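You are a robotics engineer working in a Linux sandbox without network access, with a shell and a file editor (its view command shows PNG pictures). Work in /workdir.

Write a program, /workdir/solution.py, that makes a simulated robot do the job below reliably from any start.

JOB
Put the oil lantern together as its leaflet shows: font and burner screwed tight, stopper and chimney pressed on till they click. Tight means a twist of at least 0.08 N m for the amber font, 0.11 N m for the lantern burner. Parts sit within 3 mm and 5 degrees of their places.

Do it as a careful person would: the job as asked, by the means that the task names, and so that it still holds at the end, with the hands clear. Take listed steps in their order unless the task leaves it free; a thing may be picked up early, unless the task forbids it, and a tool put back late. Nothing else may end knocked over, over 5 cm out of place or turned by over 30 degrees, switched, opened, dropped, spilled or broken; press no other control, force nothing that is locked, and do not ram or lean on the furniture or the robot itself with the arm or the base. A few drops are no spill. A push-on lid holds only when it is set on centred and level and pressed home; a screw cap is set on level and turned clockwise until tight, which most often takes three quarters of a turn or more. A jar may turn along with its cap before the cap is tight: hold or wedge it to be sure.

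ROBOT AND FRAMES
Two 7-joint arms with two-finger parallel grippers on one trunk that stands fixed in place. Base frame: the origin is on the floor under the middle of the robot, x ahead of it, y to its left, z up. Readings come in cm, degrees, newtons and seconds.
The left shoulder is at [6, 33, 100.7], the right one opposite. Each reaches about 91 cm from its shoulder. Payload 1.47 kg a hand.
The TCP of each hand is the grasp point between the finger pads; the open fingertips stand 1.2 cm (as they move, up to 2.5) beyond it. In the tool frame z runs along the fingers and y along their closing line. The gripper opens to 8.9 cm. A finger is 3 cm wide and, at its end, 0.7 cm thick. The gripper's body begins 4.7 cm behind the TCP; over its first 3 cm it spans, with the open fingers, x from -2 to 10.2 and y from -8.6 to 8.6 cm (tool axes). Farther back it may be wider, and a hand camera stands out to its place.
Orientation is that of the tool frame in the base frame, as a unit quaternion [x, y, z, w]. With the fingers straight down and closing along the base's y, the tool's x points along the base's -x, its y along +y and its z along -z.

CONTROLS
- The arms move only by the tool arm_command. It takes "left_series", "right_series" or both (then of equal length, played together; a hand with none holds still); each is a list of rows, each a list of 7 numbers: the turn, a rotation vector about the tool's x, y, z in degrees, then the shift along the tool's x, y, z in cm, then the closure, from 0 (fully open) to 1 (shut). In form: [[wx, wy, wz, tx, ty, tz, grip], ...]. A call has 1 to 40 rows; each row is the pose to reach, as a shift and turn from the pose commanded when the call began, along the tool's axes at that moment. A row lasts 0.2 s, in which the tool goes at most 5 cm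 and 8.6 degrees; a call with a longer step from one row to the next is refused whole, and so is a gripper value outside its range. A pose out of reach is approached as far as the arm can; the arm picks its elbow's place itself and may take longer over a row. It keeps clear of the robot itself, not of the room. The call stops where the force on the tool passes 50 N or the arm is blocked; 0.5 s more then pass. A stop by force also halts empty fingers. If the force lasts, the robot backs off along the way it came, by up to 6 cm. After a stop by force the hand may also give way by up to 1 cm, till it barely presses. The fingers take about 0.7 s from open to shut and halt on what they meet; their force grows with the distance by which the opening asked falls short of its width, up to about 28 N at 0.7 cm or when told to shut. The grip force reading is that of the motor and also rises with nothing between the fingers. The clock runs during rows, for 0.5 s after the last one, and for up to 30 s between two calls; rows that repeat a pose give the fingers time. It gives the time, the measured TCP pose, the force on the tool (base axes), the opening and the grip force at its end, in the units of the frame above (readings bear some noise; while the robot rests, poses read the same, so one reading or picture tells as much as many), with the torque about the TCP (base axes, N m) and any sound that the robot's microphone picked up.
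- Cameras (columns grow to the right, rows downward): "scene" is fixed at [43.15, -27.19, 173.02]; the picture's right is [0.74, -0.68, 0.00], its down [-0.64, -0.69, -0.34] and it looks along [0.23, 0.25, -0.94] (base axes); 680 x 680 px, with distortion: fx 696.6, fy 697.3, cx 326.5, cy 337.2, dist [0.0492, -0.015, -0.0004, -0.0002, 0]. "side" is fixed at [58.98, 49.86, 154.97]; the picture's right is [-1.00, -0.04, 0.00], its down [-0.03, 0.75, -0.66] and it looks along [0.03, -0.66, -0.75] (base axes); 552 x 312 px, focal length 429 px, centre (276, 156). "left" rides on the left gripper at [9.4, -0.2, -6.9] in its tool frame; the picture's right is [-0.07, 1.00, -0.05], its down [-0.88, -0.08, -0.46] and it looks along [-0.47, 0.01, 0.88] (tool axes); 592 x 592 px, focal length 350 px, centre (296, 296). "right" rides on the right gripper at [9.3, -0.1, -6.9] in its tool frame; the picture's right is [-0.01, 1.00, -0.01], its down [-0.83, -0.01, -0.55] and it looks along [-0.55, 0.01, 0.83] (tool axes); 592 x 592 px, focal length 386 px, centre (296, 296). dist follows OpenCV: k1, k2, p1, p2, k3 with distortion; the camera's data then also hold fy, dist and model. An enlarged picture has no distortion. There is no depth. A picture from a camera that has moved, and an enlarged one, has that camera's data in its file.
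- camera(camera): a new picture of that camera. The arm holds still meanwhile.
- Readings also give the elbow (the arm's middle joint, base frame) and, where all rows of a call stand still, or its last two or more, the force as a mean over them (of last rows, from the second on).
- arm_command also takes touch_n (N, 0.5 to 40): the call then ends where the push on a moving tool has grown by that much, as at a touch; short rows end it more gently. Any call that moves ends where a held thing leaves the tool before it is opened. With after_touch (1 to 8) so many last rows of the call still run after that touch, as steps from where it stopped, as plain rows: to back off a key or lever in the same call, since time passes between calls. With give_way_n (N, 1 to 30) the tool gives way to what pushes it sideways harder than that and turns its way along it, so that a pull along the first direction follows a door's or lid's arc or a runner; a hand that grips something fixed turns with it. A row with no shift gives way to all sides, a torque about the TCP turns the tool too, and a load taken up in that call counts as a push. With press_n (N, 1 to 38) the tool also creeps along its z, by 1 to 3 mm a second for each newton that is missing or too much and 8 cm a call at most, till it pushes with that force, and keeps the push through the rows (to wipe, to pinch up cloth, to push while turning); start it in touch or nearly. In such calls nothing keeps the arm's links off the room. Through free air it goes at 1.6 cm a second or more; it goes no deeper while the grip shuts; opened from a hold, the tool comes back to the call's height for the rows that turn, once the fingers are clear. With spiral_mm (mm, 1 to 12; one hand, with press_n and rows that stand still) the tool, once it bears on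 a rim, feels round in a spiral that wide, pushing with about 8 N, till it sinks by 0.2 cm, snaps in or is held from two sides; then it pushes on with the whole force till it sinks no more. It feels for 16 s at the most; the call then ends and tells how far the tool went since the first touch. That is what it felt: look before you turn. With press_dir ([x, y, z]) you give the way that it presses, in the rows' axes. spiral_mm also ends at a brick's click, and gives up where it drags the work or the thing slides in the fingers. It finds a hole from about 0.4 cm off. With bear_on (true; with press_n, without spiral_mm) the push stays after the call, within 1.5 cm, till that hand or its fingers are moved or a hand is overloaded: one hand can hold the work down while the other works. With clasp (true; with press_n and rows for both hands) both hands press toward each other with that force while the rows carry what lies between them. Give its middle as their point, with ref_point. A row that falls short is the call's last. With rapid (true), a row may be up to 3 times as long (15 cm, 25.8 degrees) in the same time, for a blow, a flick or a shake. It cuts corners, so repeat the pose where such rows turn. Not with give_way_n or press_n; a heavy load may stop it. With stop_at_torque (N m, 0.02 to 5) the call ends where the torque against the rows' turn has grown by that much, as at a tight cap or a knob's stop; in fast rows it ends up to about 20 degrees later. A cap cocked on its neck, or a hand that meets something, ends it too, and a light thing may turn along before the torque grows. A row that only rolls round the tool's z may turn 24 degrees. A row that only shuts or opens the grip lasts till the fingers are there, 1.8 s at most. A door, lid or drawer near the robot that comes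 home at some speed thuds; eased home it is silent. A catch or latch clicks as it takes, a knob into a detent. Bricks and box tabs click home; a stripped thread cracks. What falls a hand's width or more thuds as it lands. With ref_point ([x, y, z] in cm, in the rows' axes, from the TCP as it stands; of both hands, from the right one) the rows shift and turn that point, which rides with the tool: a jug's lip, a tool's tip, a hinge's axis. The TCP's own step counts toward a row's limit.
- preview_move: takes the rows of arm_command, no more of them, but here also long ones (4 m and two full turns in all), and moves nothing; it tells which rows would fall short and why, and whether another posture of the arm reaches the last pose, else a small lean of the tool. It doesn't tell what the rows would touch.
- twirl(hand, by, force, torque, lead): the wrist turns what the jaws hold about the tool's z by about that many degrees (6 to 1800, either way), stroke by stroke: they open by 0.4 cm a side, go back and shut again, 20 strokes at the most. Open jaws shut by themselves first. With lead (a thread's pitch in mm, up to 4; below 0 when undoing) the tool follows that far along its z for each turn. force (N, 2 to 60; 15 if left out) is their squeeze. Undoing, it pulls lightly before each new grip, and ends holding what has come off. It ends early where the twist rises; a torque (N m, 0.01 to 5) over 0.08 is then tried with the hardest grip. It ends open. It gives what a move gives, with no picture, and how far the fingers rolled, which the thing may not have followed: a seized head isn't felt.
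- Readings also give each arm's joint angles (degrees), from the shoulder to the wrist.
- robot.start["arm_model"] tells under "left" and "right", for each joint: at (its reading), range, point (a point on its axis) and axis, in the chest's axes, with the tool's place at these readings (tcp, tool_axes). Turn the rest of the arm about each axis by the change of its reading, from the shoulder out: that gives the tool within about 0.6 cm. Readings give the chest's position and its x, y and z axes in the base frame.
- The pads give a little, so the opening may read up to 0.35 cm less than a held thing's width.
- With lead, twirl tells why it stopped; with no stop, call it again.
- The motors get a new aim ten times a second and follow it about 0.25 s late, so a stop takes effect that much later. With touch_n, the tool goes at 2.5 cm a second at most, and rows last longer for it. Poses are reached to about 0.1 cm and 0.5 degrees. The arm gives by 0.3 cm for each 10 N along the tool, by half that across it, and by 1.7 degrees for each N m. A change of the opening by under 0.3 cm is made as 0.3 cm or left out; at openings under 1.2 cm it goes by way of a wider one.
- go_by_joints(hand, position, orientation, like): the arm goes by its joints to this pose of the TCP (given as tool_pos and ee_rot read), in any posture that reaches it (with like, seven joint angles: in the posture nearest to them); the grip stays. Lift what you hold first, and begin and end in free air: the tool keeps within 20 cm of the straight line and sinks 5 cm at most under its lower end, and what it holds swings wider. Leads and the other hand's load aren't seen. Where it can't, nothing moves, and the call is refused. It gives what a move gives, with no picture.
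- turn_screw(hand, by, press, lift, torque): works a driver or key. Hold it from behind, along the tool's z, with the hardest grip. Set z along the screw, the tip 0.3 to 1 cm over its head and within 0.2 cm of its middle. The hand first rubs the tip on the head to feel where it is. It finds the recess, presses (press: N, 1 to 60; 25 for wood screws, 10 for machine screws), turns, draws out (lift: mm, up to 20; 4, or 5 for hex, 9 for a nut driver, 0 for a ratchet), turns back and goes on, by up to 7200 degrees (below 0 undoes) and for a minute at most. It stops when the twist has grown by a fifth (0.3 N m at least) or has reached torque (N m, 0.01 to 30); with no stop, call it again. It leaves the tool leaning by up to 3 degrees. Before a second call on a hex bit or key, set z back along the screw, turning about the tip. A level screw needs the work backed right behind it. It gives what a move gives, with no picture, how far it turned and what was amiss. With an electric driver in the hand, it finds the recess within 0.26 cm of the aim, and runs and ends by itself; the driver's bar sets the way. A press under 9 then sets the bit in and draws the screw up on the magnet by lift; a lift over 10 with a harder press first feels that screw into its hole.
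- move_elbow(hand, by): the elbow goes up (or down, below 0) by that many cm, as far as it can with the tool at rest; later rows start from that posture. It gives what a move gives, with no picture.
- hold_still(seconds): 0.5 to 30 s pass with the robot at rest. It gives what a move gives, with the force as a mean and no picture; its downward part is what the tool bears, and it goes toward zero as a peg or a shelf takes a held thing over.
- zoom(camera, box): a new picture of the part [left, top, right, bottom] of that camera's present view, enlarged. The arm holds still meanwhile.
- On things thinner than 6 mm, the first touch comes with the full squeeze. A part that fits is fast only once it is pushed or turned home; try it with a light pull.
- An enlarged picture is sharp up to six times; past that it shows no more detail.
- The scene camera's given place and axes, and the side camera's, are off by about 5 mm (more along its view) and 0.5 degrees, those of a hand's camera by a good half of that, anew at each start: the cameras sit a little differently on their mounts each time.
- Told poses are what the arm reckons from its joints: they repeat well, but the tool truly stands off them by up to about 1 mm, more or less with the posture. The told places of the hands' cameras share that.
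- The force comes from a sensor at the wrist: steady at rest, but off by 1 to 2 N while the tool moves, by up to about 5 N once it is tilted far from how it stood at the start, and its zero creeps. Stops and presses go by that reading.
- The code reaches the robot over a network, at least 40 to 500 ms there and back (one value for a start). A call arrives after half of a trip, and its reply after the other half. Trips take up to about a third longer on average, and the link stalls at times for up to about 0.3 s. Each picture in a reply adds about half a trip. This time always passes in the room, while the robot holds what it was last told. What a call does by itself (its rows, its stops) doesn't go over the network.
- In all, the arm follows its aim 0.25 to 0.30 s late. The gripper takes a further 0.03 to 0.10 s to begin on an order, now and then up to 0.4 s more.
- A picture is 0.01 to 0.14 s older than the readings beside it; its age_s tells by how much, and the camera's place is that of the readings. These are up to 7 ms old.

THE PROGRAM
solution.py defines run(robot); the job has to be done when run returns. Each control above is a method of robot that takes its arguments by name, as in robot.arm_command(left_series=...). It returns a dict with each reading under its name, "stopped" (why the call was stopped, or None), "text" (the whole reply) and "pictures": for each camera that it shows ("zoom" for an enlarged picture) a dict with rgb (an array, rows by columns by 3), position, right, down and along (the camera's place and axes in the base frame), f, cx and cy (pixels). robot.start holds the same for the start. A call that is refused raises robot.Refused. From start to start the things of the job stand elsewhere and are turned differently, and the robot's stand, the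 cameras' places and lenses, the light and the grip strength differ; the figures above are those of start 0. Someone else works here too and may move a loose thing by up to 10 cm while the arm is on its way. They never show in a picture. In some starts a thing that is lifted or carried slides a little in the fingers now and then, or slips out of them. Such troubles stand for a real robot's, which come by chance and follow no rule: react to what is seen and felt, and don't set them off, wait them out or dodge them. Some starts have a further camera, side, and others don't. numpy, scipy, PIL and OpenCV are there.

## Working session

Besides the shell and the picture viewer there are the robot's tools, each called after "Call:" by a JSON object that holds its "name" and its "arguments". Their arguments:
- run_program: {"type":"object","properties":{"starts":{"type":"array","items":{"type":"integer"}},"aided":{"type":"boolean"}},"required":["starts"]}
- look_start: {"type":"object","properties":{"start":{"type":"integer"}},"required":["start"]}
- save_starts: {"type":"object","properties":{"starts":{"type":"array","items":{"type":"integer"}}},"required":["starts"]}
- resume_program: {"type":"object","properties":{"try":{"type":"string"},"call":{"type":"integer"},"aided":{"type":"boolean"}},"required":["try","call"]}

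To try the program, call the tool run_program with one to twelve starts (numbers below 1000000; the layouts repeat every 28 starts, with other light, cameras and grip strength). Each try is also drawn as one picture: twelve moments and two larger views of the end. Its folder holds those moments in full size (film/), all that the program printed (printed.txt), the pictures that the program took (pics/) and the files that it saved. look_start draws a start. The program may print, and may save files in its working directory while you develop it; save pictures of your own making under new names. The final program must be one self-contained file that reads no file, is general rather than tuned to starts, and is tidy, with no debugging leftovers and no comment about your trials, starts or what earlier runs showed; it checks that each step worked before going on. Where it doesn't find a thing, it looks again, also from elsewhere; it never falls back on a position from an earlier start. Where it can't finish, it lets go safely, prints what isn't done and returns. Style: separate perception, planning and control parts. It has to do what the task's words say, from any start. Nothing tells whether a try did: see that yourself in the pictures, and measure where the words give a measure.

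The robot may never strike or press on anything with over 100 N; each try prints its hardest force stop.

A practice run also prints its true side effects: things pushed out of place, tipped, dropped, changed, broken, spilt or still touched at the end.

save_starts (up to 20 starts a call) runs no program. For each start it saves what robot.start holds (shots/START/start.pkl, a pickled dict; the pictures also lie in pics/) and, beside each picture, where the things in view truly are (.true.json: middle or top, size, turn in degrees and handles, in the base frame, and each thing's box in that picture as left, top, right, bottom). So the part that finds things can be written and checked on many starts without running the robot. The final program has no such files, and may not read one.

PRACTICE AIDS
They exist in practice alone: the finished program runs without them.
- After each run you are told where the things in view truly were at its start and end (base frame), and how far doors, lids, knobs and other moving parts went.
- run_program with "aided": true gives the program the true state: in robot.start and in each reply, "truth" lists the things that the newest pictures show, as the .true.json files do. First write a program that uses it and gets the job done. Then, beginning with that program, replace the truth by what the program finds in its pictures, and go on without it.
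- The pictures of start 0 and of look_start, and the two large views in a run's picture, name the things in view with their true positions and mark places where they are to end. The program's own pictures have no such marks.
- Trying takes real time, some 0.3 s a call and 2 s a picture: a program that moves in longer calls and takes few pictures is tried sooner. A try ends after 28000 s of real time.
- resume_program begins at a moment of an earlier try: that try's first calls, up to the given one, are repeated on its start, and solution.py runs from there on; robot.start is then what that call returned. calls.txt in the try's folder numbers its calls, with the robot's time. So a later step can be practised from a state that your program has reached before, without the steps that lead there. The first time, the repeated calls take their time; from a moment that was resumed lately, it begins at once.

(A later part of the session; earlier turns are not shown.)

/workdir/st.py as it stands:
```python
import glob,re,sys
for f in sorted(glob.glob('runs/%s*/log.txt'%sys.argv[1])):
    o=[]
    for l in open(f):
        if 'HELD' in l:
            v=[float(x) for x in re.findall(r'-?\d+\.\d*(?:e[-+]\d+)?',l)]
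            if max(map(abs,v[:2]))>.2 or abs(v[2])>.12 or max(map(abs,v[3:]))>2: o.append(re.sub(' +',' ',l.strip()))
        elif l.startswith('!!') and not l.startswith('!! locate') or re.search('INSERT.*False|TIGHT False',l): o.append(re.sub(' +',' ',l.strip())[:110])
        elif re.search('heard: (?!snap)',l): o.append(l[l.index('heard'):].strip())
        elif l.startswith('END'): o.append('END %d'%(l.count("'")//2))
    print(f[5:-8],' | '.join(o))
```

Call:
{"name": "run_program", "arguments": {"starts": [10,12,13,14,15,16,17,18,20,21,22,23], "aided": true}}

```text
start 10: the program ran to its end; ended at 675 s after 325 calls; force stops 0; side effects: none; picture: runs/022_start10/film.png
truly, at the start (base frame, cm): lantern foot middle [74.5, -4.5, 77.1], turned -110.0 degrees; shade ring middle [58.7, -8.7, 76.6], turned -87.0 degrees; round wick middle [57.3, 9.2, 77.0], turned 44.0 degrees; flame spreader middle [57.1, 6.2, 76.4], turned -135.0 degrees; opal shade middle [76.2, -24.8, 79.0], turned -89.0 degrees; amber font middle [71.1, 9.0, 78.4], turned 154.0 degrees; filler stopper middle [55.1, 21.0, 76.0], turned -142.0 degrees; lantern burner middle [55.4, 15.5, 77.9], turned -82.0 degrees; glass chimney middle [59.6, -21.6, 81.4], turned -175.0 degrees; burner holder middle [56.1, 13.6, 75.2], turned -82.0 degrees; red peg light middle [60.1, 32.4, 76.8], turned -158.0 degrees; yellow peg light middle [58.8, 35.5, 76.8], turned -158.0 degrees; red peg light middle [57.5, 38.6, 76.8], turned -158.0 degrees; blue peg light middle [63.6, 33.8, 76.8], turned -158.0 degrees; red peg light middle [62.3, 37.0, 76.8], turned -158.0 degrees; blue peg light middle [56.2, 41.8, 76.8], turned -158.0 degrees
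truly, at the end (base frame, cm): lantern foot middle [61.8, -8.0, 77.1], turned -105.0 degrees; shade ring middle [61.8, -8.0, 87.6], turned -108.0 degrees; round wick middle [61.8, -8.0, 89.3], turned 9.0 degrees; flame spreader middle [61.9, -8.0, 90.8], turned -149.0 degrees; opal shade middle [61.9, -8.0, 93.0], turned -78.0 degrees; amber font middle [61.8, -8.0, 82.4], turned 59.0 degrees; filler stopper middle [63.4, -5.3, 85.0], turned -144.0 degrees; lantern burner middle [62.0, -7.7, 87.9], turned 150.0 degrees; glass chimney middle [61.8, -8.0, 94.8], turned -159.0 degrees; yellow peg light middle [55.0, 44.9, 76.8], turned -158.0 degrees; blue peg light middle [56.2, 41.8, 76.8], turned -158.0 degrees; red peg light middle [57.5, 38.6, 76.8], turned -158.0 degrees; red peg light middle [58.4, 46.3, 76.8], turned -158.0 degrees; yellow peg light middle [58.8, 35.5, 76.8], turned -158.0 degrees; blue peg light middle [59.7, 43.2, 76.8], turned -158.0 degrees

start 12: the program ran to its end; ended at 789 s after 346 calls; force stops 0; side effects: none; picture: runs/022_start12/film.png
truly, at the start (base frame, cm): lantern foot middle [73.1, -24.3, 76.4], turned -94.0 degrees; shade ring middle [56.9, -18.7, 76.0], turned -112.0 degrees; round wick middle [61.5, -6.0, 76.3], turned 126.0 degrees; flame spreader middle [62.5, -10.1, 75.8], turned 124.0 degrees; opal shade middle [72.4, 3.7, 78.3], turned -100.0 degrees; amber font middle [68.3, -39.4, 77.6], turned 164.0 degrees; filler stopper middle [57.2, 2.9, 75.4], turned -14.0 degrees; lantern burner middle [58.8, -2.0, 77.2], turned -68.0 degrees; glass chimney middle [53.9, -32.6, 80.5], turned -153.0 degrees; burner holder middle [59.8, -3.6, 74.7], turned -68.0 degrees; red peg light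 middle [62.8, 25.3, 76.3], turned -137.0 degrees; yellow peg light middle [65.1, 22.8, 76.3], turned -137.0 degrees; blue peg light middle [60.5, 27.8, 76.3], turned -137.0 degrees; red peg light middle [67.3, 20.4, 76.3], turned -137.0 degrees; yellow peg light middle [58.3, 30.3, 76.3], turned -137.0 degrees; peg holder middle [64.2, 26.6, 74.9], turned -47.0 degrees
truly, at the end (base frame, cm): lantern foot middle [66.5, -25.2, 76.4], turned -123.0 degrees; shade ring middle [66.5, -25.2, 86.3], turned -162.0 degrees; round wick middle [66.5, -25.2, 87.9], turned 101.0 degrees; flame spreader middle [66.5, -25.2, 89.3], turned 108.0 degrees; opal shade middle [66.5, -25.2, 91.4], turned -125.0 degrees; amber font middle [66.5, -25.2, 81.4], turned -43.0 degrees; filler stopper middle [68.7, -27.2, 83.8], turned -87.0 degrees; lantern burner middle [66.6, -25.6, 86.6], turned 1.0 degrees; glass chimney middle [66.5, -25.2, 93.1], turned -148.0 degrees

start 13: the program ran to its end; ended at 854 s after 410 calls; force stops 0; side effects: none; picture: runs/022_start13/film.png
truly, at the start (base frame, cm): lantern foot middle [72.1, -2.0, 77.2], turned -78.0 degrees; shade ring middle [59.7, -10.6, 76.8], turned -89.0 degrees; round wick middle [55.5, 5.8, 77.1], turned -169.0 degrees; flame spreader middle [55.8, 2.6, 76.6], turned 130.0 degrees; opal shade middle [68.5, -25.2, 79.0], turned -51.0 degrees; amber font middle [72.6, 15.2, 78.4], turned 125.0 degrees; filler stopper middle [59.6, 16.1, 76.2], turned -126.0 degrees; lantern burner middle [57.9, 11.3, 77.9], turned -106.0 degrees; glass chimney middle [55.3, -20.5, 81.3], turned 165.0 degrees; burner holder middle [57.7, 9.3, 75.5], turned -106.0 degrees; red peg light middle [55.2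, 27.8, 77.1], turned 157.0 degrees; blue peg light middle [58.6, 26.4, 77.1], turned 157.0 degrees; yellow peg light middle [56.5, 30.9, 77.1], turned 157.0 degrees; red peg light middle [59.9, 29.4, 77.1], turned 157.0 degrees; red peg light middle [57.8, 33.9, 77.1], turned 157.0 degrees; yellow peg light middle [61.2, 32.5, 77.1], turned 157.0 degrees
truly, at the end (base frame, cm): lantern foot middle [62.1, -9.0, 77.2], turned -76.0 degrees; shade ring middle [62.1, -9.1, 87.1], turned -159.0 degrees; round wick middle [62.1, -9.0, 88.7], turned 150.0 degrees; flame spreader middle [62.1, -9.0, 90.1], turned 109.0 degrees; opal shade middle [62.1, -9.1, 92.2], turned -37.0 degrees; amber font middle [62.1, -9.0, 82.2], turned -39.0 degrees; filler stopper middle [64.4, -10.9, 84.6], turned 165.0 degrees; lantern burner middle [62.1, -9.4, 87.4], turned -3.0 degrees; glass chimney middle [62.1, -9.0, 93.9], turned 175.0 degrees; yellow peg light middle [56.5, 30.9, 77.1], turned 157.0 degrees; red peg light middle [55.2, 27.8, 77.1], turned 157.0 degrees; red peg light middle [57.8, 33.9, 77.1], turned 157.0 degrees; blue peg light middle [59.1, 36.9, 77.1], turned 157.0 degrees; yellow peg light middle [60.3, 40.0, 77.1], turned 157.0 degrees

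start 14: the program ran to its end; ended at 822 s after 357 calls; force stops 0; side effects: none; picture: runs/022_start14/film.png
truly, at the start (base frame, cm): lantern foot middle [70.4, -6.0, 77.2], turned -87.0 degrees; shade ring middle [55.0, -5.4, 76.7], turned -84.0 degrees; round wick middle [58.1, 9.7, 77.1], turned 62.0 degrees; flame spreader middle [56.2, 6.4, 76.5], turned -144.0 degrees; opal shade middle [77.3, -22.2, 79.0], turned -35.0 degrees; amber font middle [71.9, 11.8, 78.4], turned 156.0 degrees; filler stopper middle [61.3, 19.8, 76.1], turned -124.0 degrees; lantern burner middle [59.1, 14.7, 77.9], turned -77.0 degrees; glass chimney middle [61.5, -16.2, 81.3], turned 165.0 degrees; red peg light middle [51.5, 25.9, 77.2], turned 172.0 degrees; yellow peg light middle [52.0, 29.6, 77.2], turned 172.0 degrees; blue peg light middle [55.6, 25.4, 77.2], turned 172.0 degrees; red peg light middle [56.1, 29.0, 77.2], turned 172.0 degrees; red peg light middle [52.5, 33.2, 77.2], turned 172.0 degrees; burner holder middle [58.7, 13.1, 75.4], turned -111.0 degrees; yellow peg light middle [56.6, 32.7, 77.2], turned 172.0 degrees
truly, at the end (base frame, cm): lantern foot middle [53.2, -6.1, 77.2], turned -102.0 degrees; shade ring middle [53.3, -6.2, 87.3], turned -126.0 degrees; round wick middle [53.3, -6.1, 88.9], turned 52.0 degrees; flame spreader middle [53.3, -6.1, 90.3], turned -165.0 degrees; opal shade middle [53.3, -6.1, 92.5], turned -16.0 degrees; amber font middle [53.2, -6.1, 82.2], turned -16.0 degrees; filler stopper middle [56.1, -7.0, 84.7], turned -171.0 degrees; lantern burner middle [53.6, -6.1, 87.6], turned 97.0 degrees; glass chimney middle [53.2, -6.1, 94.2], turned 174.0 degrees; yellow peg light middle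 [53.5, 40.5, 77.2], turned 172.0 degrees; blue peg light middle [53.0, 36.9, 77.2], turned 172.0 degrees; red peg light middle [52.5, 33.2, 77.2], turned 172.0 degrees; yellow peg light middle [52.0, 29.6, 77.2], turned 172.0 degrees; red peg light middle [51.5, 25.9, 77.2], turned 172.0 degrees; red peg light middle [57.5, 40.0, 77.2], turned 172.0 degrees; blue peg light middle [57.0, 36.3, 77.2], turned 172.0 degrees

start 15: the program ran to its end; ended at 796 s after 361 calls; force stops 0; side effects: none; picture: runs/022_start15/film.png
truly, at the start (base frame, cm): lantern foot middle [70.9, -12.2, 77.1], turned -74.0 degrees; shade ring middle [56.9, -18.0, 76.6], turned -91.0 degrees; round wick middle [61.0, -0.5, 77.0], turned 144.0 degrees; flame spreader middle [61.0, -5.0, 76.4], turned 1.0 degrees; opal shade middle [69.8, -30.1, 78.9], turned -115.0 degrees; amber font middle [74.8, -0.1, 78.3], turned -175.0 degrees; filler stopper middle [58.3, 9.1, 76.0], turned -52.0 degrees; lantern burner middle [58.9, 3.7, 77.8], turned -52.0 degrees; glass chimney middle [54.0, -28.6, 81.2], turned 176.0 degrees; red peg light middle [59.7, 20.1, 76.9], turned 148.0 degrees; blue peg light middle [63.0, 18.1, 76.9], turned 148.0 degrees; burner holder middle [59.6, 2.0, 75.3], turned -79.0 degrees; yellow peg light middle [61.5, 23.0, 76.9], turned 148.0 degrees; red peg light middle [64.8, 21.0, 76.9], turned 148.0 degrees; red peg light middle [63.3, 26.0, 76.9], turned 148.0 degrees; yellow peg light middle [66.6, 24.0, 76.9], turned 148.0 degrees
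truly, at the end (base frame, cm): lantern foot middle [61.1, -17.6, 77.1], turned -77.0 degrees; shade ring middle [61.1, -17.6, 87.1], turned -112.0 degrees; round wick middle [61.1, -17.6, 88.7], turned 131.0 degrees; flame spreader middle [61.1, -17.6, 90.1], turned -1.0 degrees; opal shade middle [61.1, -17.6, 92.3], turned -98.0 degrees; amber font middle [61.1, -17.6, 82.1], turned -50.0 degrees; filler stopper middle [63.0, -20.0, 84.6], turned -133.0 degrees; lantern burner middle [61.3, -18.0, 87.4], turned 36.0 degrees; glass chimney middle [61.1, -17.6, 94.0], turned -176.0 degrees

start 16: the program ran to its end; ended at 951 s after 394 calls; force stops 0; side effects: none; picture: runs/022_start16/film.png
truly, at the start (base frame, cm): lantern foot middle [74.1, -18.2, 77.0], turned -141.0 degrees; shade ring middle [56.9, -15.7, 76.6], turned -97.0 degrees; round wick middle [60.9, 0.5, 76.9], turned -155.0 degrees; flame spreader middle [61.8, -3.1, 76.4], turned -146.0 degrees; opal shade middle [67.4, -35.2, 78.8], turned -66.0 degrees; amber font middle [78.9, 2.6, 78.2], turned 174.0 degrees; filler stopper middle [58.3, 10.4, 76.0], turned 29.0 degrees; lantern burner middle [59.2, 5.4, 77.7], turned -75.0 degrees; glass chimney middle [56.1, -35.6, 81.1], turned 173.0 degrees; top star middle [61.1, 50.5, 78.2], turned -105.0 degrees; bulb holder middle [61.9, 53.4, 75.5], turned -105.0 degrees
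truly, at the end (base frame, cm): lantern foot middle [65.7, -20.0, 77.0], turned -153.0 degrees; shade ring middle [65.7, -19.9, 86.8], turned -125.0 degrees; round wick middle [65.8, -20.0, 88.4], turned -169.0 degrees; flame spreader middle [65.8, -20.0, 89.8], turned -158.0 degrees; opal shade middle [65.7, -19.9, 91.9], turned -54.0 degrees; amber font middle [65.7, -20.0, 81.9], turned -80.0 degrees; lantern burner middle [66.0, -20.3, 87.1], turned 38.0 degrees; glass chimney middle [65.7, -20.0, 93.5], turned -170.0 degrees

start 17: the program ran to its end; ended at 749 s after 335 calls; force stops 0; side effects: none; picture: runs/022_start17/film.png
truly, at the start (base frame, cm): lantern foot middle [73.5, -17.9, 76.3], turned -116.0 degrees; shade ring middle [57.6, -17.2, 75.9], turned -113.0 degrees; round wick middle [56.5, -5.3, 76.2], turned 116.0 degrees; flame spreader middle [53.7, -7.2, 75.7], turned -88.0 degrees; opal shade middle [78.1, 1.3, 78.1], turned -121.0 degrees; amber font middle [72.5, -32.9, 77.5], turned 124.0 degrees; filler stopper middle [62.7, 3.5, 75.3], turned -109.0 degrees; lantern burner middle [59.1, -0.2, 77.0], turned -140.0 degrees; glass chimney middle [54.7, -29.8, 80.4], turned -154.0 degrees; burner holder middle [58.2, -1.8, 74.6], turned -130.0 degrees; yellow peg light middle [60.0, 24.2, 76.3], turned -144.0 degrees; blue peg light middle [62.1, 21.4, 76.3], turned -144.0 degrees; red peg light middle [64.1, 18.5, 76.3], turned -144.0 degrees; yellow peg light middle [66.2, 15.6, 76.3], turned -144.0 degrees; red peg light middle [63.2, 26.5, 76.3], turned -144.0 degrees; red peg light middle [68.2, 12.8, 76.3], turned -144.0 degrees
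truly, at the end (base frame, cm): lantern foot middle [65.6, -19.5, 76.3], turned -132.0 degrees; shade ring middle [65.6, -19.5, 86.2], turned -123.0 degrees; round wick middle [65.6, -19.4, 87.7], turned 98.0 degrees; flame spreader middle [65.6, -19.5, 89.1], turned -105.0 degrees; opal shade middle [65.6, -19.6, 91.2], turned -138.0 degrees; amber font middle [65.6, -19.5, 81.3], turned 25.0 degrees; filler stopper middle [68.3, -18.2, 83.7], turned -123.0 degrees; lantern burner middle [66.0, -19.6, 86.4], turned 66.0 degrees; glass chimney middle [65.6, -19.5, 92.9], turned -141.0 degrees

start 18: the program ran to its end; ended at 787 s after 343 calls; force stops 0; side effects: none; picture: runs/022_start18/film.png
truly, at the start (base frame, cm): lantern foot middle [75.1, -16.8, 76.7], turned -76.0 degrees; shade ring middle [59.9, -13.9, 76.3], turned -69.0 degrees; round wick middle [55.4, 2.5, 76.6], turned 59.0 degrees; flame spreader middle [56.8, -0.1, 76.1], turned -65.0 degrees; opal shade middle [73.1, -33.8, 78.5], turned -124.0 degrees; amber font middle [70.2, 10.2, 77.9], turned 135.0 degrees; filler stopper middle [59.1, 13.6, 75.7], turned 21.0 degrees; lantern burner middle [57.9, 8.7, 77.4], turned -91.0 degrees; glass chimney middle [56.1, -25.4, 80.8], turned -171.0 degrees; red peg light middle [59.4, 19.9, 76.7], turned -172.0 degrees; burner holder middle [58.0, 6.8, 75.0], turned -100.0 degrees; yellow peg light middle [58.9, 23.4, 76.7], turned -172.0 degrees; red peg light middle [58.4, 26.8, 76.7], turned -172.0 degrees; blue peg light middle [63.3, 20.4, 76.7], turned -172.0 degrees; blue peg light middle [57.9, 30.3, 76.7], turned -172.0 degrees; red peg light middle [62.8, 23.9, 76.7], turned -172.0 degrees
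truly, at the end (base frame, cm): lantern foot middle [64.8, -16.3, 76.7], turned -87.0 degrees; shade ring middle [64.8, -16.3, 86.5], turned -134.0 degrees; round wick middle [64.9, -16.2, 88.1], turned -27.0 degrees; flame spreader middle [64.9, -16.3, 89.5], turned -81.0 degrees; opal shade middle [64.9, -16.3, 91.5], turned -111.0 degrees; amber font middle [64.8, -16.3, 81.6], turned -15.0 degrees; filler stopper middle [67.7, -17.0, 84.0], turned -23.0 degrees; lantern burner middle [65.2, -16.3, 86.8], turned 88.0 degrees; glass chimney middle [64.8, -16.3, 93.2], turned -167.0 degrees; yellow peg light middle [57.4, 33.8, 76.7], turned -172.0 degrees

start 20: the program ran to its end; ended at 945 s after 370 calls; force stops 0; side effects: none; picture: runs/022_start20/film.png
truly, at the start (base frame, cm): lantern foot middle [76.1, -18.3, 76.3], turned -105.0 degrees; shade ring middle [58.1, -16.5, 75.9], turned -71.0 degrees; round wick middle [61.8, -1.0, 76.2], turned 113.0 degrees; flame spreader middle [60.7, -3.8, 75.6], turned -131.0 degrees; opal shade middle [69.2, -35.7, 78.2], turned -86.0 degrees; amber font middle [70.8, -2.4, 77.5], turned 173.0 degrees; filler stopper middle [61.2, 10.6, 75.3], turned 27.0 degrees; lantern burner middle [60.7, 5.3, 77.0], turned -92.0 degrees; glass chimney middle [58.4, -30.2, 80.5], turned 171.0 degrees; red peg light middle [58.2, 17.7, 76.3], turned -174.0 degrees; burner holder middle [61.0, 3.4, 74.5], turned -92.0 degrees; yellow peg light middle [57.8, 21.4, 76.3], turned -174.0 degrees; blue peg light middle [62.2, 18.2, 76.3], turned -174.0 degrees; red peg light middle [57.5, 25.0, 76.3], turned -174.0 degrees; red peg light middle [61.9, 21.8, 76.3], turned -174.0 degrees
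truly, at the end (base frame, cm): lantern foot middle [65.4, -19.3, 76.3], turned -5.0 degrees; shade ring middle [65.4, -19.3, 86.4], turned -53.0 degrees; round wick middle [65.5, -19.3, 88.0], turned 75.0 degrees; flame spreader middle [65.5, -19.3, 89.4], turned -149.0 degrees; opal shade middle [65.4, -19.3, 91.6], turned -71.0 degrees; amber font middle [65.4, -19.3, 81.4], turned -37.0 degrees; filler stopper middle [67.8, -21.1, 83.9], turned -40.0 degrees; lantern burner middle [65.1, -19.4, 86.7], turned -65.0 degrees; glass chimney middle [65.4, -19.3, 93.3], turned -176.0 degrees; yellow peg light middle [56.7, 32.2, 76.3], turned -174.0 degrees

start 21: the program ran to its end; ended at 793 s after 358 calls; force stops 0; side effects: none; picture: runs/022_start21/film.png
truly, at the start (base frame, cm): lantern foot middle [71.7, -15.8, 76.3], turned -138.0 degrees; shade ring middle [56.5, -24.1, 75.9], turned -111.0 degrees; round wick middle [57.2, -3.8, 76.2], turned -127.0 degrees; flame spreader middle [55.6, -7.6, 75.6], turned 93.0 degrees; opal shade middle [69.6, -30.3, 78.1], turned -83.0 degrees; amber font middle [75.0, 0.9, 77.5], turned 146.0 degrees; filler stopper middle [58.8, 6.3, 75.3], turned -180.0 degrees; lantern burner middle [57.2, 1.4, 77.0], turned -125.0 degrees; glass chimney middle [60.1, -33.7, 80.4], turned 156.0 degrees; red peg light middle [61.4, 16.9, 76.3], turned 156.0 degrees; burner holder middle [57.2, -0.6, 74.5], turned -103.0 degrees; blue peg light middle [65.1, 15.3, 76.3], turned 156.0 degrees; yellow peg light middle [62.8, 20.2, 76.3], turned 156.0 degrees; red peg light middle [66.5, 18.6, 76.3], turned 156.0 degrees; red peg light middle [64.3, 23.5, 76.3], turned 156.0 degrees; yellow peg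 light middle [68.0, 21.9, 76.3], turned 156.0 degrees
truly, at the end (base frame, cm): lantern foot middle [64.7, -16.0, 76.3], turned 116.0 degrees; shade ring middle [64.7, -16.0, 86.3], turned -152.0 degrees; round wick middle [64.6, -16.0, 87.9], turned -143.0 degrees; flame spreader middle [64.7, -16.0, 89.3], turned 78.0 degrees; opal shade middle [64.7, -16.1, 91.5], turned -67.0 degrees; amber font middle [64.7, -16.0, 81.3], turned 24.0 degrees; filler stopper middle [67.4, -14.8, 83.8], turned 155.0 degrees; lantern burner middle [64.9, -15.7, 86.6], turned 150.0 degrees; glass chimney middle [64.7, -16.0, 93.2], turned 172.0 degrees

start 22: the program ran to its end; ended at 870 s after 376 calls; force stops 0; side effects: none; picture: runs/022_start22/film.png
truly, at the start (base frame, cm): lantern foot middle [73.0, -7.7, 75.4], turned -93.0 degrees; shade ring middle [57.9, -10.1, 75.0], turned -50.0 degrees; round wick middle [54.2, 5.8, 75.3], turned -121.0 degrees; flame spreader middle [57.2, 2.7, 74.7], turned -136.0 degrees; opal shade middle [71.9, -30.8, 77.3], turned -61.0 degrees; amber font middle [71.7, 11.5, 76.7], turned -173.0 degrees; filler stopper middle [53.0, 16.8, 74.4], turned -9.0 degrees; lantern burner middle [54.1, 11.5, 76.2], turned -73.0 degrees; glass chimney middle [53.7, -20.1, 79.7], turned -169.0 degrees; burner holder middle [55.1, 9.8, 73.6], turned -73.0 degrees; red peg light middle [61.4, 22.2, 75.3], turned -143.0 degrees; yellow peg light middle [59.3, 25.1, 75.3], turned -143.0 degrees; red peg light middle [57.1, 28.0, 75.3], turned -143.0 degrees; blue peg light middle [55.0, 30.9, 75.3], turned -143.0 degrees; blue peg light middle [64.7, 24.6, 75.3], turned -143.0 degrees; yellow peg light middle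 [52.8, 33.7, 75.3], turned -143.0 degrees
truly, at the end (base frame, cm): lantern foot middle [63.1, -10.9, 75.4], turned 25.0 degrees; shade ring middle [63.2, -10.9, 85.7], turned -19.0 degrees; round wick middle [63.1, -10.9, 87.4], turned -135.0 degrees; flame spreader middle [63.1, -10.9, 88.8], turned -141.0 degrees; opal shade middle [63.1, -10.9, 91.0], turned -37.0 degrees; amber font middle [63.1, -10.9, 80.6], turned -21.0 degrees; filler stopper middle [66.0, -12.0, 83.1], turned -68.0 degrees; lantern burner middle [62.8, -11.1, 86.0], turned -56.0 degrees; glass chimney middle [63.1, -10.9, 92.8], turned -163.0 degrees; yellow peg light middle [52.8, 33.7, 75.3], turned -143.0 degrees; red peg light middle [56.1, 36.1, 75.3], turned -143.0 degrees; blue peg light middle [55.0, 30.9, 75.3], turned -143.0 degrees

start 23: the program ran to its end; ended at 765 s after 375 calls; force stops 0; side effects: none; picture: runs/022_start23/film.png
truly, at the start (base frame, cm): lantern foot middle [73.6, -16.3, 75.9], turned -91.0 degrees; shade ring middle [55.1, -18.2, 75.4], turned -100.0 degrees; round wick middle [59.0, 1.6, 75.8], turned 113.0 degrees; flame spreader middle [59.1, -3.5, 75.2], turned -107.0 degrees; opal shade middle [73.0, -33.7, 77.8], turned -66.0 degrees; amber font middle [71.8, 2.2, 77.1], turned 156.0 degrees; filler stopper middle [55.3, 10.9, 74.8], turned 167.0 degrees; lantern burner middle [56.3, 5.5, 76.6], turned -75.0 degrees; glass chimney middle [58.1, -31.4, 80.2], turned -168.0 degrees; burner holder middle [57.2, 3.7, 74.0], turned -75.0 degrees; blue peg light middle [59.8, 21.5, 75.5], turned 118.0 degrees; red peg light middle [58.1, 24.7, 75.5], turned 118.0 degrees; red peg light middle [62.6, 23.0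, 75.5], turned 118.0 degrees; yellow peg light middle [60.9, 26.1, 75.5], turned 118.0 degrees; yellow peg light middle [65.4, 24.4, 75.5], turned 118.0 degrees; red peg light middle [63.8, 27.6, 75.5], turned 118.0 degrees
truly, at the end (base frame, cm): lantern foot middle [65.5, -18.6, 75.9], turned -97.0 degrees; shade ring middle [65.5, -18.6, 86.4], turned -87.0 degrees; round wick middle [65.5, -18.6, 88.0], turned 99.0 degrees; flame spreader middle [65.5, -18.6, 89.5], turned -120.0 degrees; opal shade middle [65.5, -18.6, 91.7], turned -50.0 degrees; amber font middle [65.5, -18.6, 81.1], turned -25.0 degrees; filler stopper middle [68.3, -19.9, 83.7], turned 111.0 degrees; lantern burner middle [65.8, -18.8, 86.6], turned 56.0 degrees; glass chimney middle [65.5, -18.6, 93.5], turned -151.0 degrees
```

```bash
cd /workdir; python3 st.py $(ls runs | tail -1 | cut -c1-3)
```

```text
022_start10 END 8
022_start12 END 8
022_start13 !! move_lantern Slipped a part slipped out of the fingers | HELD font [-0.23 0.21 0.21] [-1.31 -1.8 -0.75] | END 8
022_start14 END 8
022_start15 END 8
022_start16 INSERT stopper False left [ 0.03 -0.08 0.36] F [ 0.37 -0.16 0.25] | HELD spreader [-0. 0.02 0.02] [-2.09 -0.04 0.01] | END 8
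022_start17 END 8
022_start18 END 8
022_start20 END 8
022_start21 HELD ring [-0.06 -0.16 0.27] [ 3. -0.35 -0.01] | END 8
022_start22 !! move_lantern Slipped a part slipped out of the fingers | HELD font [-0.42 -0.01 0.65] [ 0.1 -0.94 0.04] | END 8
022_start23 HELD ring [-0.23 0.03 0.05] [0.17 0.18 0. ] | END 8
```

```bash
cd /workdir && wc -l src/*.py && cat build && cat src/h_job.py
```

```text
  108 src/a_head.py
  278 src/b_models.py
  173 src/c_edges.py
   72 src/d_search.py
  172 src/e_eyes.py
  212 src/f_plan.py
  189 src/g_control.py
  337 src/h_job.py
 1541 total
#!/bin/bash
# build [final]: lib.py = the program; solution.py = program (+ dev log unless final)
cd /workdir; cat src/[a-z]_*.py > lib.py
if [ "$1" = final ]; then cp lib.py solution.py; else cat lib.py dev.py > solution.py; fi
python3 -c "import solution"


# ----------------------------------------------------------------------------------------
# The job
# ----------------------------------------------------------------------------------------

class Hand:
    """An arm with its camera and its planner."""

    def __init__(self, robot, side):
        self.arm = Arm(robot, side)
        self.eye = Eye(robot, side, self.arm)
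        self.planner = Planner(self.arm.shoulder)
        self.calibrated = False


class Job:
    REACH_LOW, REACH_HIGH = (30, -75), (100, 75)

    def __init__(self, robot):
        self.hands = [Hand(robot, side) for side in ("left", "right")]
        self.scene = Eye(robot, "scene")
        self.arm = self.eye = self.planner = self.bench = None
        self.load = self.origin = None
        self.clicked = set()
        self.done = []

    # Moving about

    def cloud(self):
        """Points on the hand and on what it carries."""
        cloud = hand_cloud(self.arm.width)
        return np.vstack([cloud, self.load]) if self.arm.holding else cloud

    def roll(self):
        return self.arm.wrist + wrap(self.planner.roll(self.arm.tool) - self.arm.wrist)

    def travel(self, pose, margin=1.4):
        """Goes to a pose. A load is carried slowly and low, so that a fall does it little harm."""
        loaded = bool(self.arm.holding)
        route = self.planner.route(self.bench, self.arm.tool, self.roll(), pose, self.cloud(), margin, loaded)
        self.arm.go(route, 2.2 if loaded else 3.5)

    def hover(self, pose):
        self.travel(self.planner.above(self.bench, pose, self.cloud()))

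    def rise(self, margin):
        """Goes straight up till the hand is that far clear of all things."""
        self.arm.go([self.planner.above(self.bench, self.arm.tool, self.cloud(), k * margin) for k in (0.1, 1.0)], 1.5)

    def park(self):
        if flat(self.arm.tool.p - self.planner.rest().p) > 2:
            over = self.arm.tool.shifted(max(0.0, self.bench.level + 19 - self.arm.tool.p[2]) * UP)
            self.hover(over)
            self.travel(self.planner.rest(), 3.0)

    # Getting to know the table

    def prepare(self):
        for hand in self.hands:
            hand.arm.shift(max(0.0, hand.planner.rest().p[2] - hand.arm.tool.p[2]) * UP, 3.5)
            hand.arm.swing_to(hand.planner.rest())
        ring = self.scene.spot_ring(self.REACH_LOW, self.REACH_HIGH, range(62, 87, 3))
        hand = min(self.hands, key=lambda hand: flat(ring - hand.arm.shoulder))
        self.arm, self.eye, self.planner = hand.arm, hand.eye, hand.planner
        scale, ring = self.calibrate(ring)
        self.bench = Bench(scale, ring[2])
        self.bench.poses["ring"] = Pose(ring)
        self.park()
        self.scene.align(self.bench)
        self.survey()
        self.bench.note_layout()

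    def calibrate(self, ring):
        """Looks at the ring from all round to learn how the hand's camera sits; returns scale and place."""
        shape = Shape(1.0, **KIT["ring"])
        for _ in range(4):
            self.arm.go(self.planner.line(self.arm.tool, self.roll(), self.planner.looking_at(ring, 30)))
            ring = self.eye.spot_ring(ring - 18, ring + 18, ring[2] + np.arange(-8, 9))
            sightings = []
            try:
                for pose in self.planner.calibration_poses(ring):
                    self.arm.go(self.planner.line(self.arm.tool, self.roll(), pose))
                    view, seen = self.eye.sight_ring(shape, ring, 2.2, 0.06)
                    sightings.append((self.arm.axes, view.told, view.pose.inverse() @ seen))
            except Lost:
                continue
            solution = solve_mount(sightings)
            if solution:
                self.eye.correction, self.arm.offsets, scale, ring = solution
                return scale, ring
        raise Trouble("the hand's camera could not be calibrated")

    def survey(self):
        """Finds the lantern and all loose parts."""
        bench = self.bench
        self.park()
        names = [bench.topmost("foot", "font", "ring", "shade"), *(name for name in PARTS if name not in bench.lantern)]
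        missing = self.scene.survey(bench, names, self.REACH_LOW, self.REACH_HIGH)
        if missing:
            raise Lost("not found: " + ", ".join(missing))

    def look(self, name, **freedom):
        """The exact pose of a part near the hand, which looks from other sides if it has to."""
        top = self.bench.pose(name).out(self.bench.shapes[name].height * UP)
        for roll in (0, -80, 80):
            try:
                return self.eye.locate(self.bench, name, 1.0, **freedom)
            except Lost:
                pose = self.planner.looking_at(top, max(6.0, self.bench.level + 18 - top[2]), roll=roll)
                self.hover(self.arm.tool.shifted((pose.p - self.arm.tool.p) * UP))
                self.hover(pose)
        return self.eye.locate(self.bench, name, 2.0, **freedom)

    # Handling parts

    def reach_down(self, pose):
        """Brings the open fingers from above to a pose, without touching anything."""
        over = Pose(self.planner.above(self.bench, pose, self.cloud(), 1.0).p, pose.R)
        self.travel(over, 1.0)
        self.arm.settle(over)
        if self.arm.lower(self.arm.tool.p[2] - pose.p[2], 0.45, touch=5.0):
            self.arm.go([over])
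            raise Lost("the fingers met something on their way down")
        self.arm.tare()

    def take(self, name, plan):
        """Grips a part. plan() gives its transfer, which is returned with the part's pose in the hand."""
        part, bench = PARTS[name], self.bench
        self.arm.open(part.width * bench.scale + 2 * part.room)
        self.hover(plan().pick)
        bench.note(name, self.look(name))
        transfer = plan()
        self.reach_down(transfer.pick)
        self.origin = self.arm.tool
        grip = self.origin.inverse() @ bench.poses[name]
        self.arm.shut()
        if abs(self.arm.width - part.width * bench.scale) > 0.4:
            self.arm.holding = 0.0
            raise Slipped(f"the fingers missed the {name}")
        return transfer, grip

    def let_go(self, room):
        self.arm.open(min(self.arm.width + 2 * room, FULL_OPENING))
        self.rise(1.5)

    def put_back(self):
        """Sets what the hand holds down where it was taken, and gets the hand clear."""
        arm = self.arm
        if arm.holding:
            self.travel(self.origin.shifted(1.5 * UP))
            arm.lower(1.6, 0.1)
        self.let_go(0.6 * (arm.closure == 1))

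    def feasible(self, transfer, name):
        if np.isinf(transfer.cost):
            raise Trouble(f"there is no way to take the {name} and set it down")
        return transfer

    def move_lantern(self, goal, turns=range(0, 360, 10)):
        """Carries the lantern by its topmost screwed part, just over the table; goal is for that part."""
        bench = self.bench
        name = bench.topmost("foot", "font", "burner")
        transfer, grip = self.take(name, lambda: self.feasible(self.planner.transfer(bench, name, goal, turns), name))
        start = self.arm.tool
        carried = {part: bench.poses.pop(part) for part in bench.lantern}
        self.load = np.vstack([start.into(pose.out(bench.skin(part))) for part, pose in carried.items()])
        try:
            self.arm.shift(0.9 * UP, 0.5)
            end = set_upright(transfer.place, grip, goal.p)
            self.travel(end.shifted(0.7 * UP), 0.5)
            self.arm.lower(1.5, 0.12)
            self.arm.press(1.0, 1.0)
        finally:
            motion = self.arm.tool @ start.inverse()
            turn = rotation(azimuth_of(motion.R[:, 0]) * UP)
            centre = carried[name].p
            bench.poses.update({part: pose.turned(turn, centre).shifted((motion.out(centre) - centre) * [1, 1, 0])
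                                for part, pose in carried.items()})
        self.let_go(PARTS[name].room)

    def make_room(self, name):
        """Moves or turns the lantern so that the hand can fit this part."""
        bench, planner = self.bench, self.planner
        if name == "stopper":
            font = bench.poses["font"]
            if abs(wrap(azimuth_of(font.R[:, 0]) - planner.outward(font.p))) > 80:
                self.move_lantern(facing(font, planner.outward(font.p)), range(-40, 41, 10))
        elif name in ("font", "wick"):
            site = (planner.site(bench, 66, {"chimney": 3}) if name == "font" else
                    planner.site(bench, 61, {"wick": 7, "spreader": 7, "chimney": 5, "shade": 4}))
            if flat(site - bench.poses["foot"].p) > 0:
                self.move_lantern(bench.poses[bench.lantern[-1]].shifted(site - bench.poses["foot"].p))

    def set_on(self, name):
        """Fetches a part and sets it on its seat."""
        part, bench, arm = PARTS[name], self.bench, self.arm
        shape = bench.shapes[name]
        transfer, grip = self.take(name, lambda: self.feasible(self.planner.fitting(bench, name), name))
        del bench.poses[name]
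        self.load = grip.out(bench.skin(name) - 0.15 * part.aside * UP)
        arm.shift(1.0 * UP, 0.6)
        for attempt, aside in enumerate((0, 0, 30, -30, 0)):
            place = set_upright(transfer.place, grip, bench.seat(name)).turned(rotation(aside * UP), bench.seat(name))
            self.travel(self.planner.viewpoint(bench, part.host, place, self.cloud(),
                                               lambda tool: self.eye.camera((tool, arm.width)), (shape, grip)))
            try:
                grip = self.eye.held(bench, name, grip)
                self.load = grip.out(bench.skin(name))
                bench.note(part.host, self.eye.locate(bench, part.host, 0.8 + 0.3 * attempt, held=[(shape, arm.tool @ grip)]))
            except Lost:
                continue
            if self.insert(name, set_upright(transfer.place, grip, bench.seat(name)), feel=attempt > 1):
                break
        else:
            raise Trouble(f"the {name} does not go into its seat")
        if transfer.sweep:
            arm.turn(bench.seat(name), transfer.sweep, 5, 5)
        if part.clicks:
            arm.press(10, 0.25)
        arm.unload(2.0)
        bench.poses[name] = facing(Pose((arm.tool @ grip).p), azimuth_of((arm.tool @ grip).R[:, 0]))
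        bench.lantern.append(name)
        self.let_go(part.room)

    def insert(self, name, home, feel):
        """Lowers the held part toward the tool pose home, and tells whether it went in."""
        part, arm = PARTS[name], self.arm
        entry, short = part.entry * self.bench.scale, part.short * self.bench.scale
        over = home.shifted((entry + 0.3) * UP)
        self.travel(over)
        arm.settle(over)
        arm.tare()
        arm.lower(entry + 0.3 - short + 0.15, 0.07)

        def is_in():
            return arm.tool.p[2] - home.p[2] - short < min(0.25, (entry - short) / 2)
        if not is_in():
            arm.press(5, entry)
        if not is_in() and feel:
            arm.feel_in()
        if not is_in() and arm.push[2] < 3:
            arm.lower(arm.tool.p[2] - home.p[2] - short + 0.1, 0.07)
        if is_in():
            return True
        arm.unload()
        return False

    def screw(self, name):
        """Runs a part down its thread and tightens it, bearing down so that the foot stays put."""
        part, bench, arm = PARTS[name], self.bench, self.arm
        width = part.width * bench.scale
        for _ in range(6):
            arm.open(width + 2 * part.room)
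            pose = self.look(name, lean=2.0, rise=0.3)
            tips = pose.out((part.tips[-1] + 0.1) * bench.scale * UP)
            bench.note(name, Pose(tips, pose.R))
            self.reach_down(self.planner.straight_down(bench, name, tips, width))
            height, tight = arm.tool.p[2], False
            if arm.twirl(800, 0.08):
                arm.go([arm.tool.turned(rotation(-k * self.roll() * UP), arm.tool.p) for k in (0.5, 1.0)])
                arm.tare()
                arm.shut()
                tight = arm.tighten(part.torque, 12)
                arm.unload()
            bench.poses[name].p[2] = max(pose.p[2] + arm.tool.p[2] - height, bench.seat(name)[2])
            arm.open(width + 2 * part.room)
            self.rise(1.5)
            if tight:
                return
        raise Trouble(f"the {name} does not get tight")

    def press_home(self, name):
        """Presses on top of a part with the fingertips till it clicks."""
        bench, arm, shape = self.bench, self.arm, self.bench.shapes[name]
        width = 2.0 * bench.scale if name == "chimney" else 0.0
        pose = self.look(name, lean=3.0, rise=0.2)
        top = self.planner.straight_down(bench, name, pose.out(shape.height * UP), width, PARTS[name].across[0])
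        arm.open(width)
        self.travel(top.shifted(0.4 * UP))
        arm.settle(top.shifted(0.4 * UP))
        arm.tare()
        arm.lower(0.8, 0.08)
        arm.press(42, 0.6)
        arm.unload()
        self.rise(1.5)
        self.let_go(1.3)

    def check(self, name):
        bench = self.bench
        if name == "font":
            self.travel(self.planner.looking_at(bench.poses[name].out(6 * UP), 12))
        pose = self.look(name, lean=2.0, rise=0.3)
        rims = bench.shapes[name].rims[:, 1].mean() * UP
        if PARTS[name].torque:
            bench.poses[name] = Pose(bench.seat(name))
            bench.note(name, Pose(pose.out(rims), pose.R))
        if np.linalg.norm(pose.out(rims) - rims - bench.seat(name)) > 0.3 or pose.lean > 5:
            raise Trouble(f"the {name} does not sit right")

    def fit(self, name):
        clicks = self.arm.clicks
        if name not in self.bench.lantern:
            self.make_room(name)
            self.set_on(name)
        if PARTS[name].torque:
            self.screw(name)
        if PARTS[name].clicks and name not in self.clicked:
            if self.arm.clicks == clicks:
                self.press_home(name)
            if self.arm.clicks == clicks:
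                raise Trouble(f"the {name} does not click")
            self.clicked.add(name)
        self.check(name)
        self.done.append(name)

    def run(self):
        try:
            self.prepare()
            for name in list(PARTS)[1:]:
                for attempt in range(4):
                    try:
                        self.fit(name)
                        break
                    except Trouble:
                        if attempt == 3:
                            raise
                        self.put_back()
                        self.survey()
        except Trouble as trouble:
            print("Not done:", trouble)
            self.put_back()
        self.park()


def run(robot):
    Job(robot).run()
```

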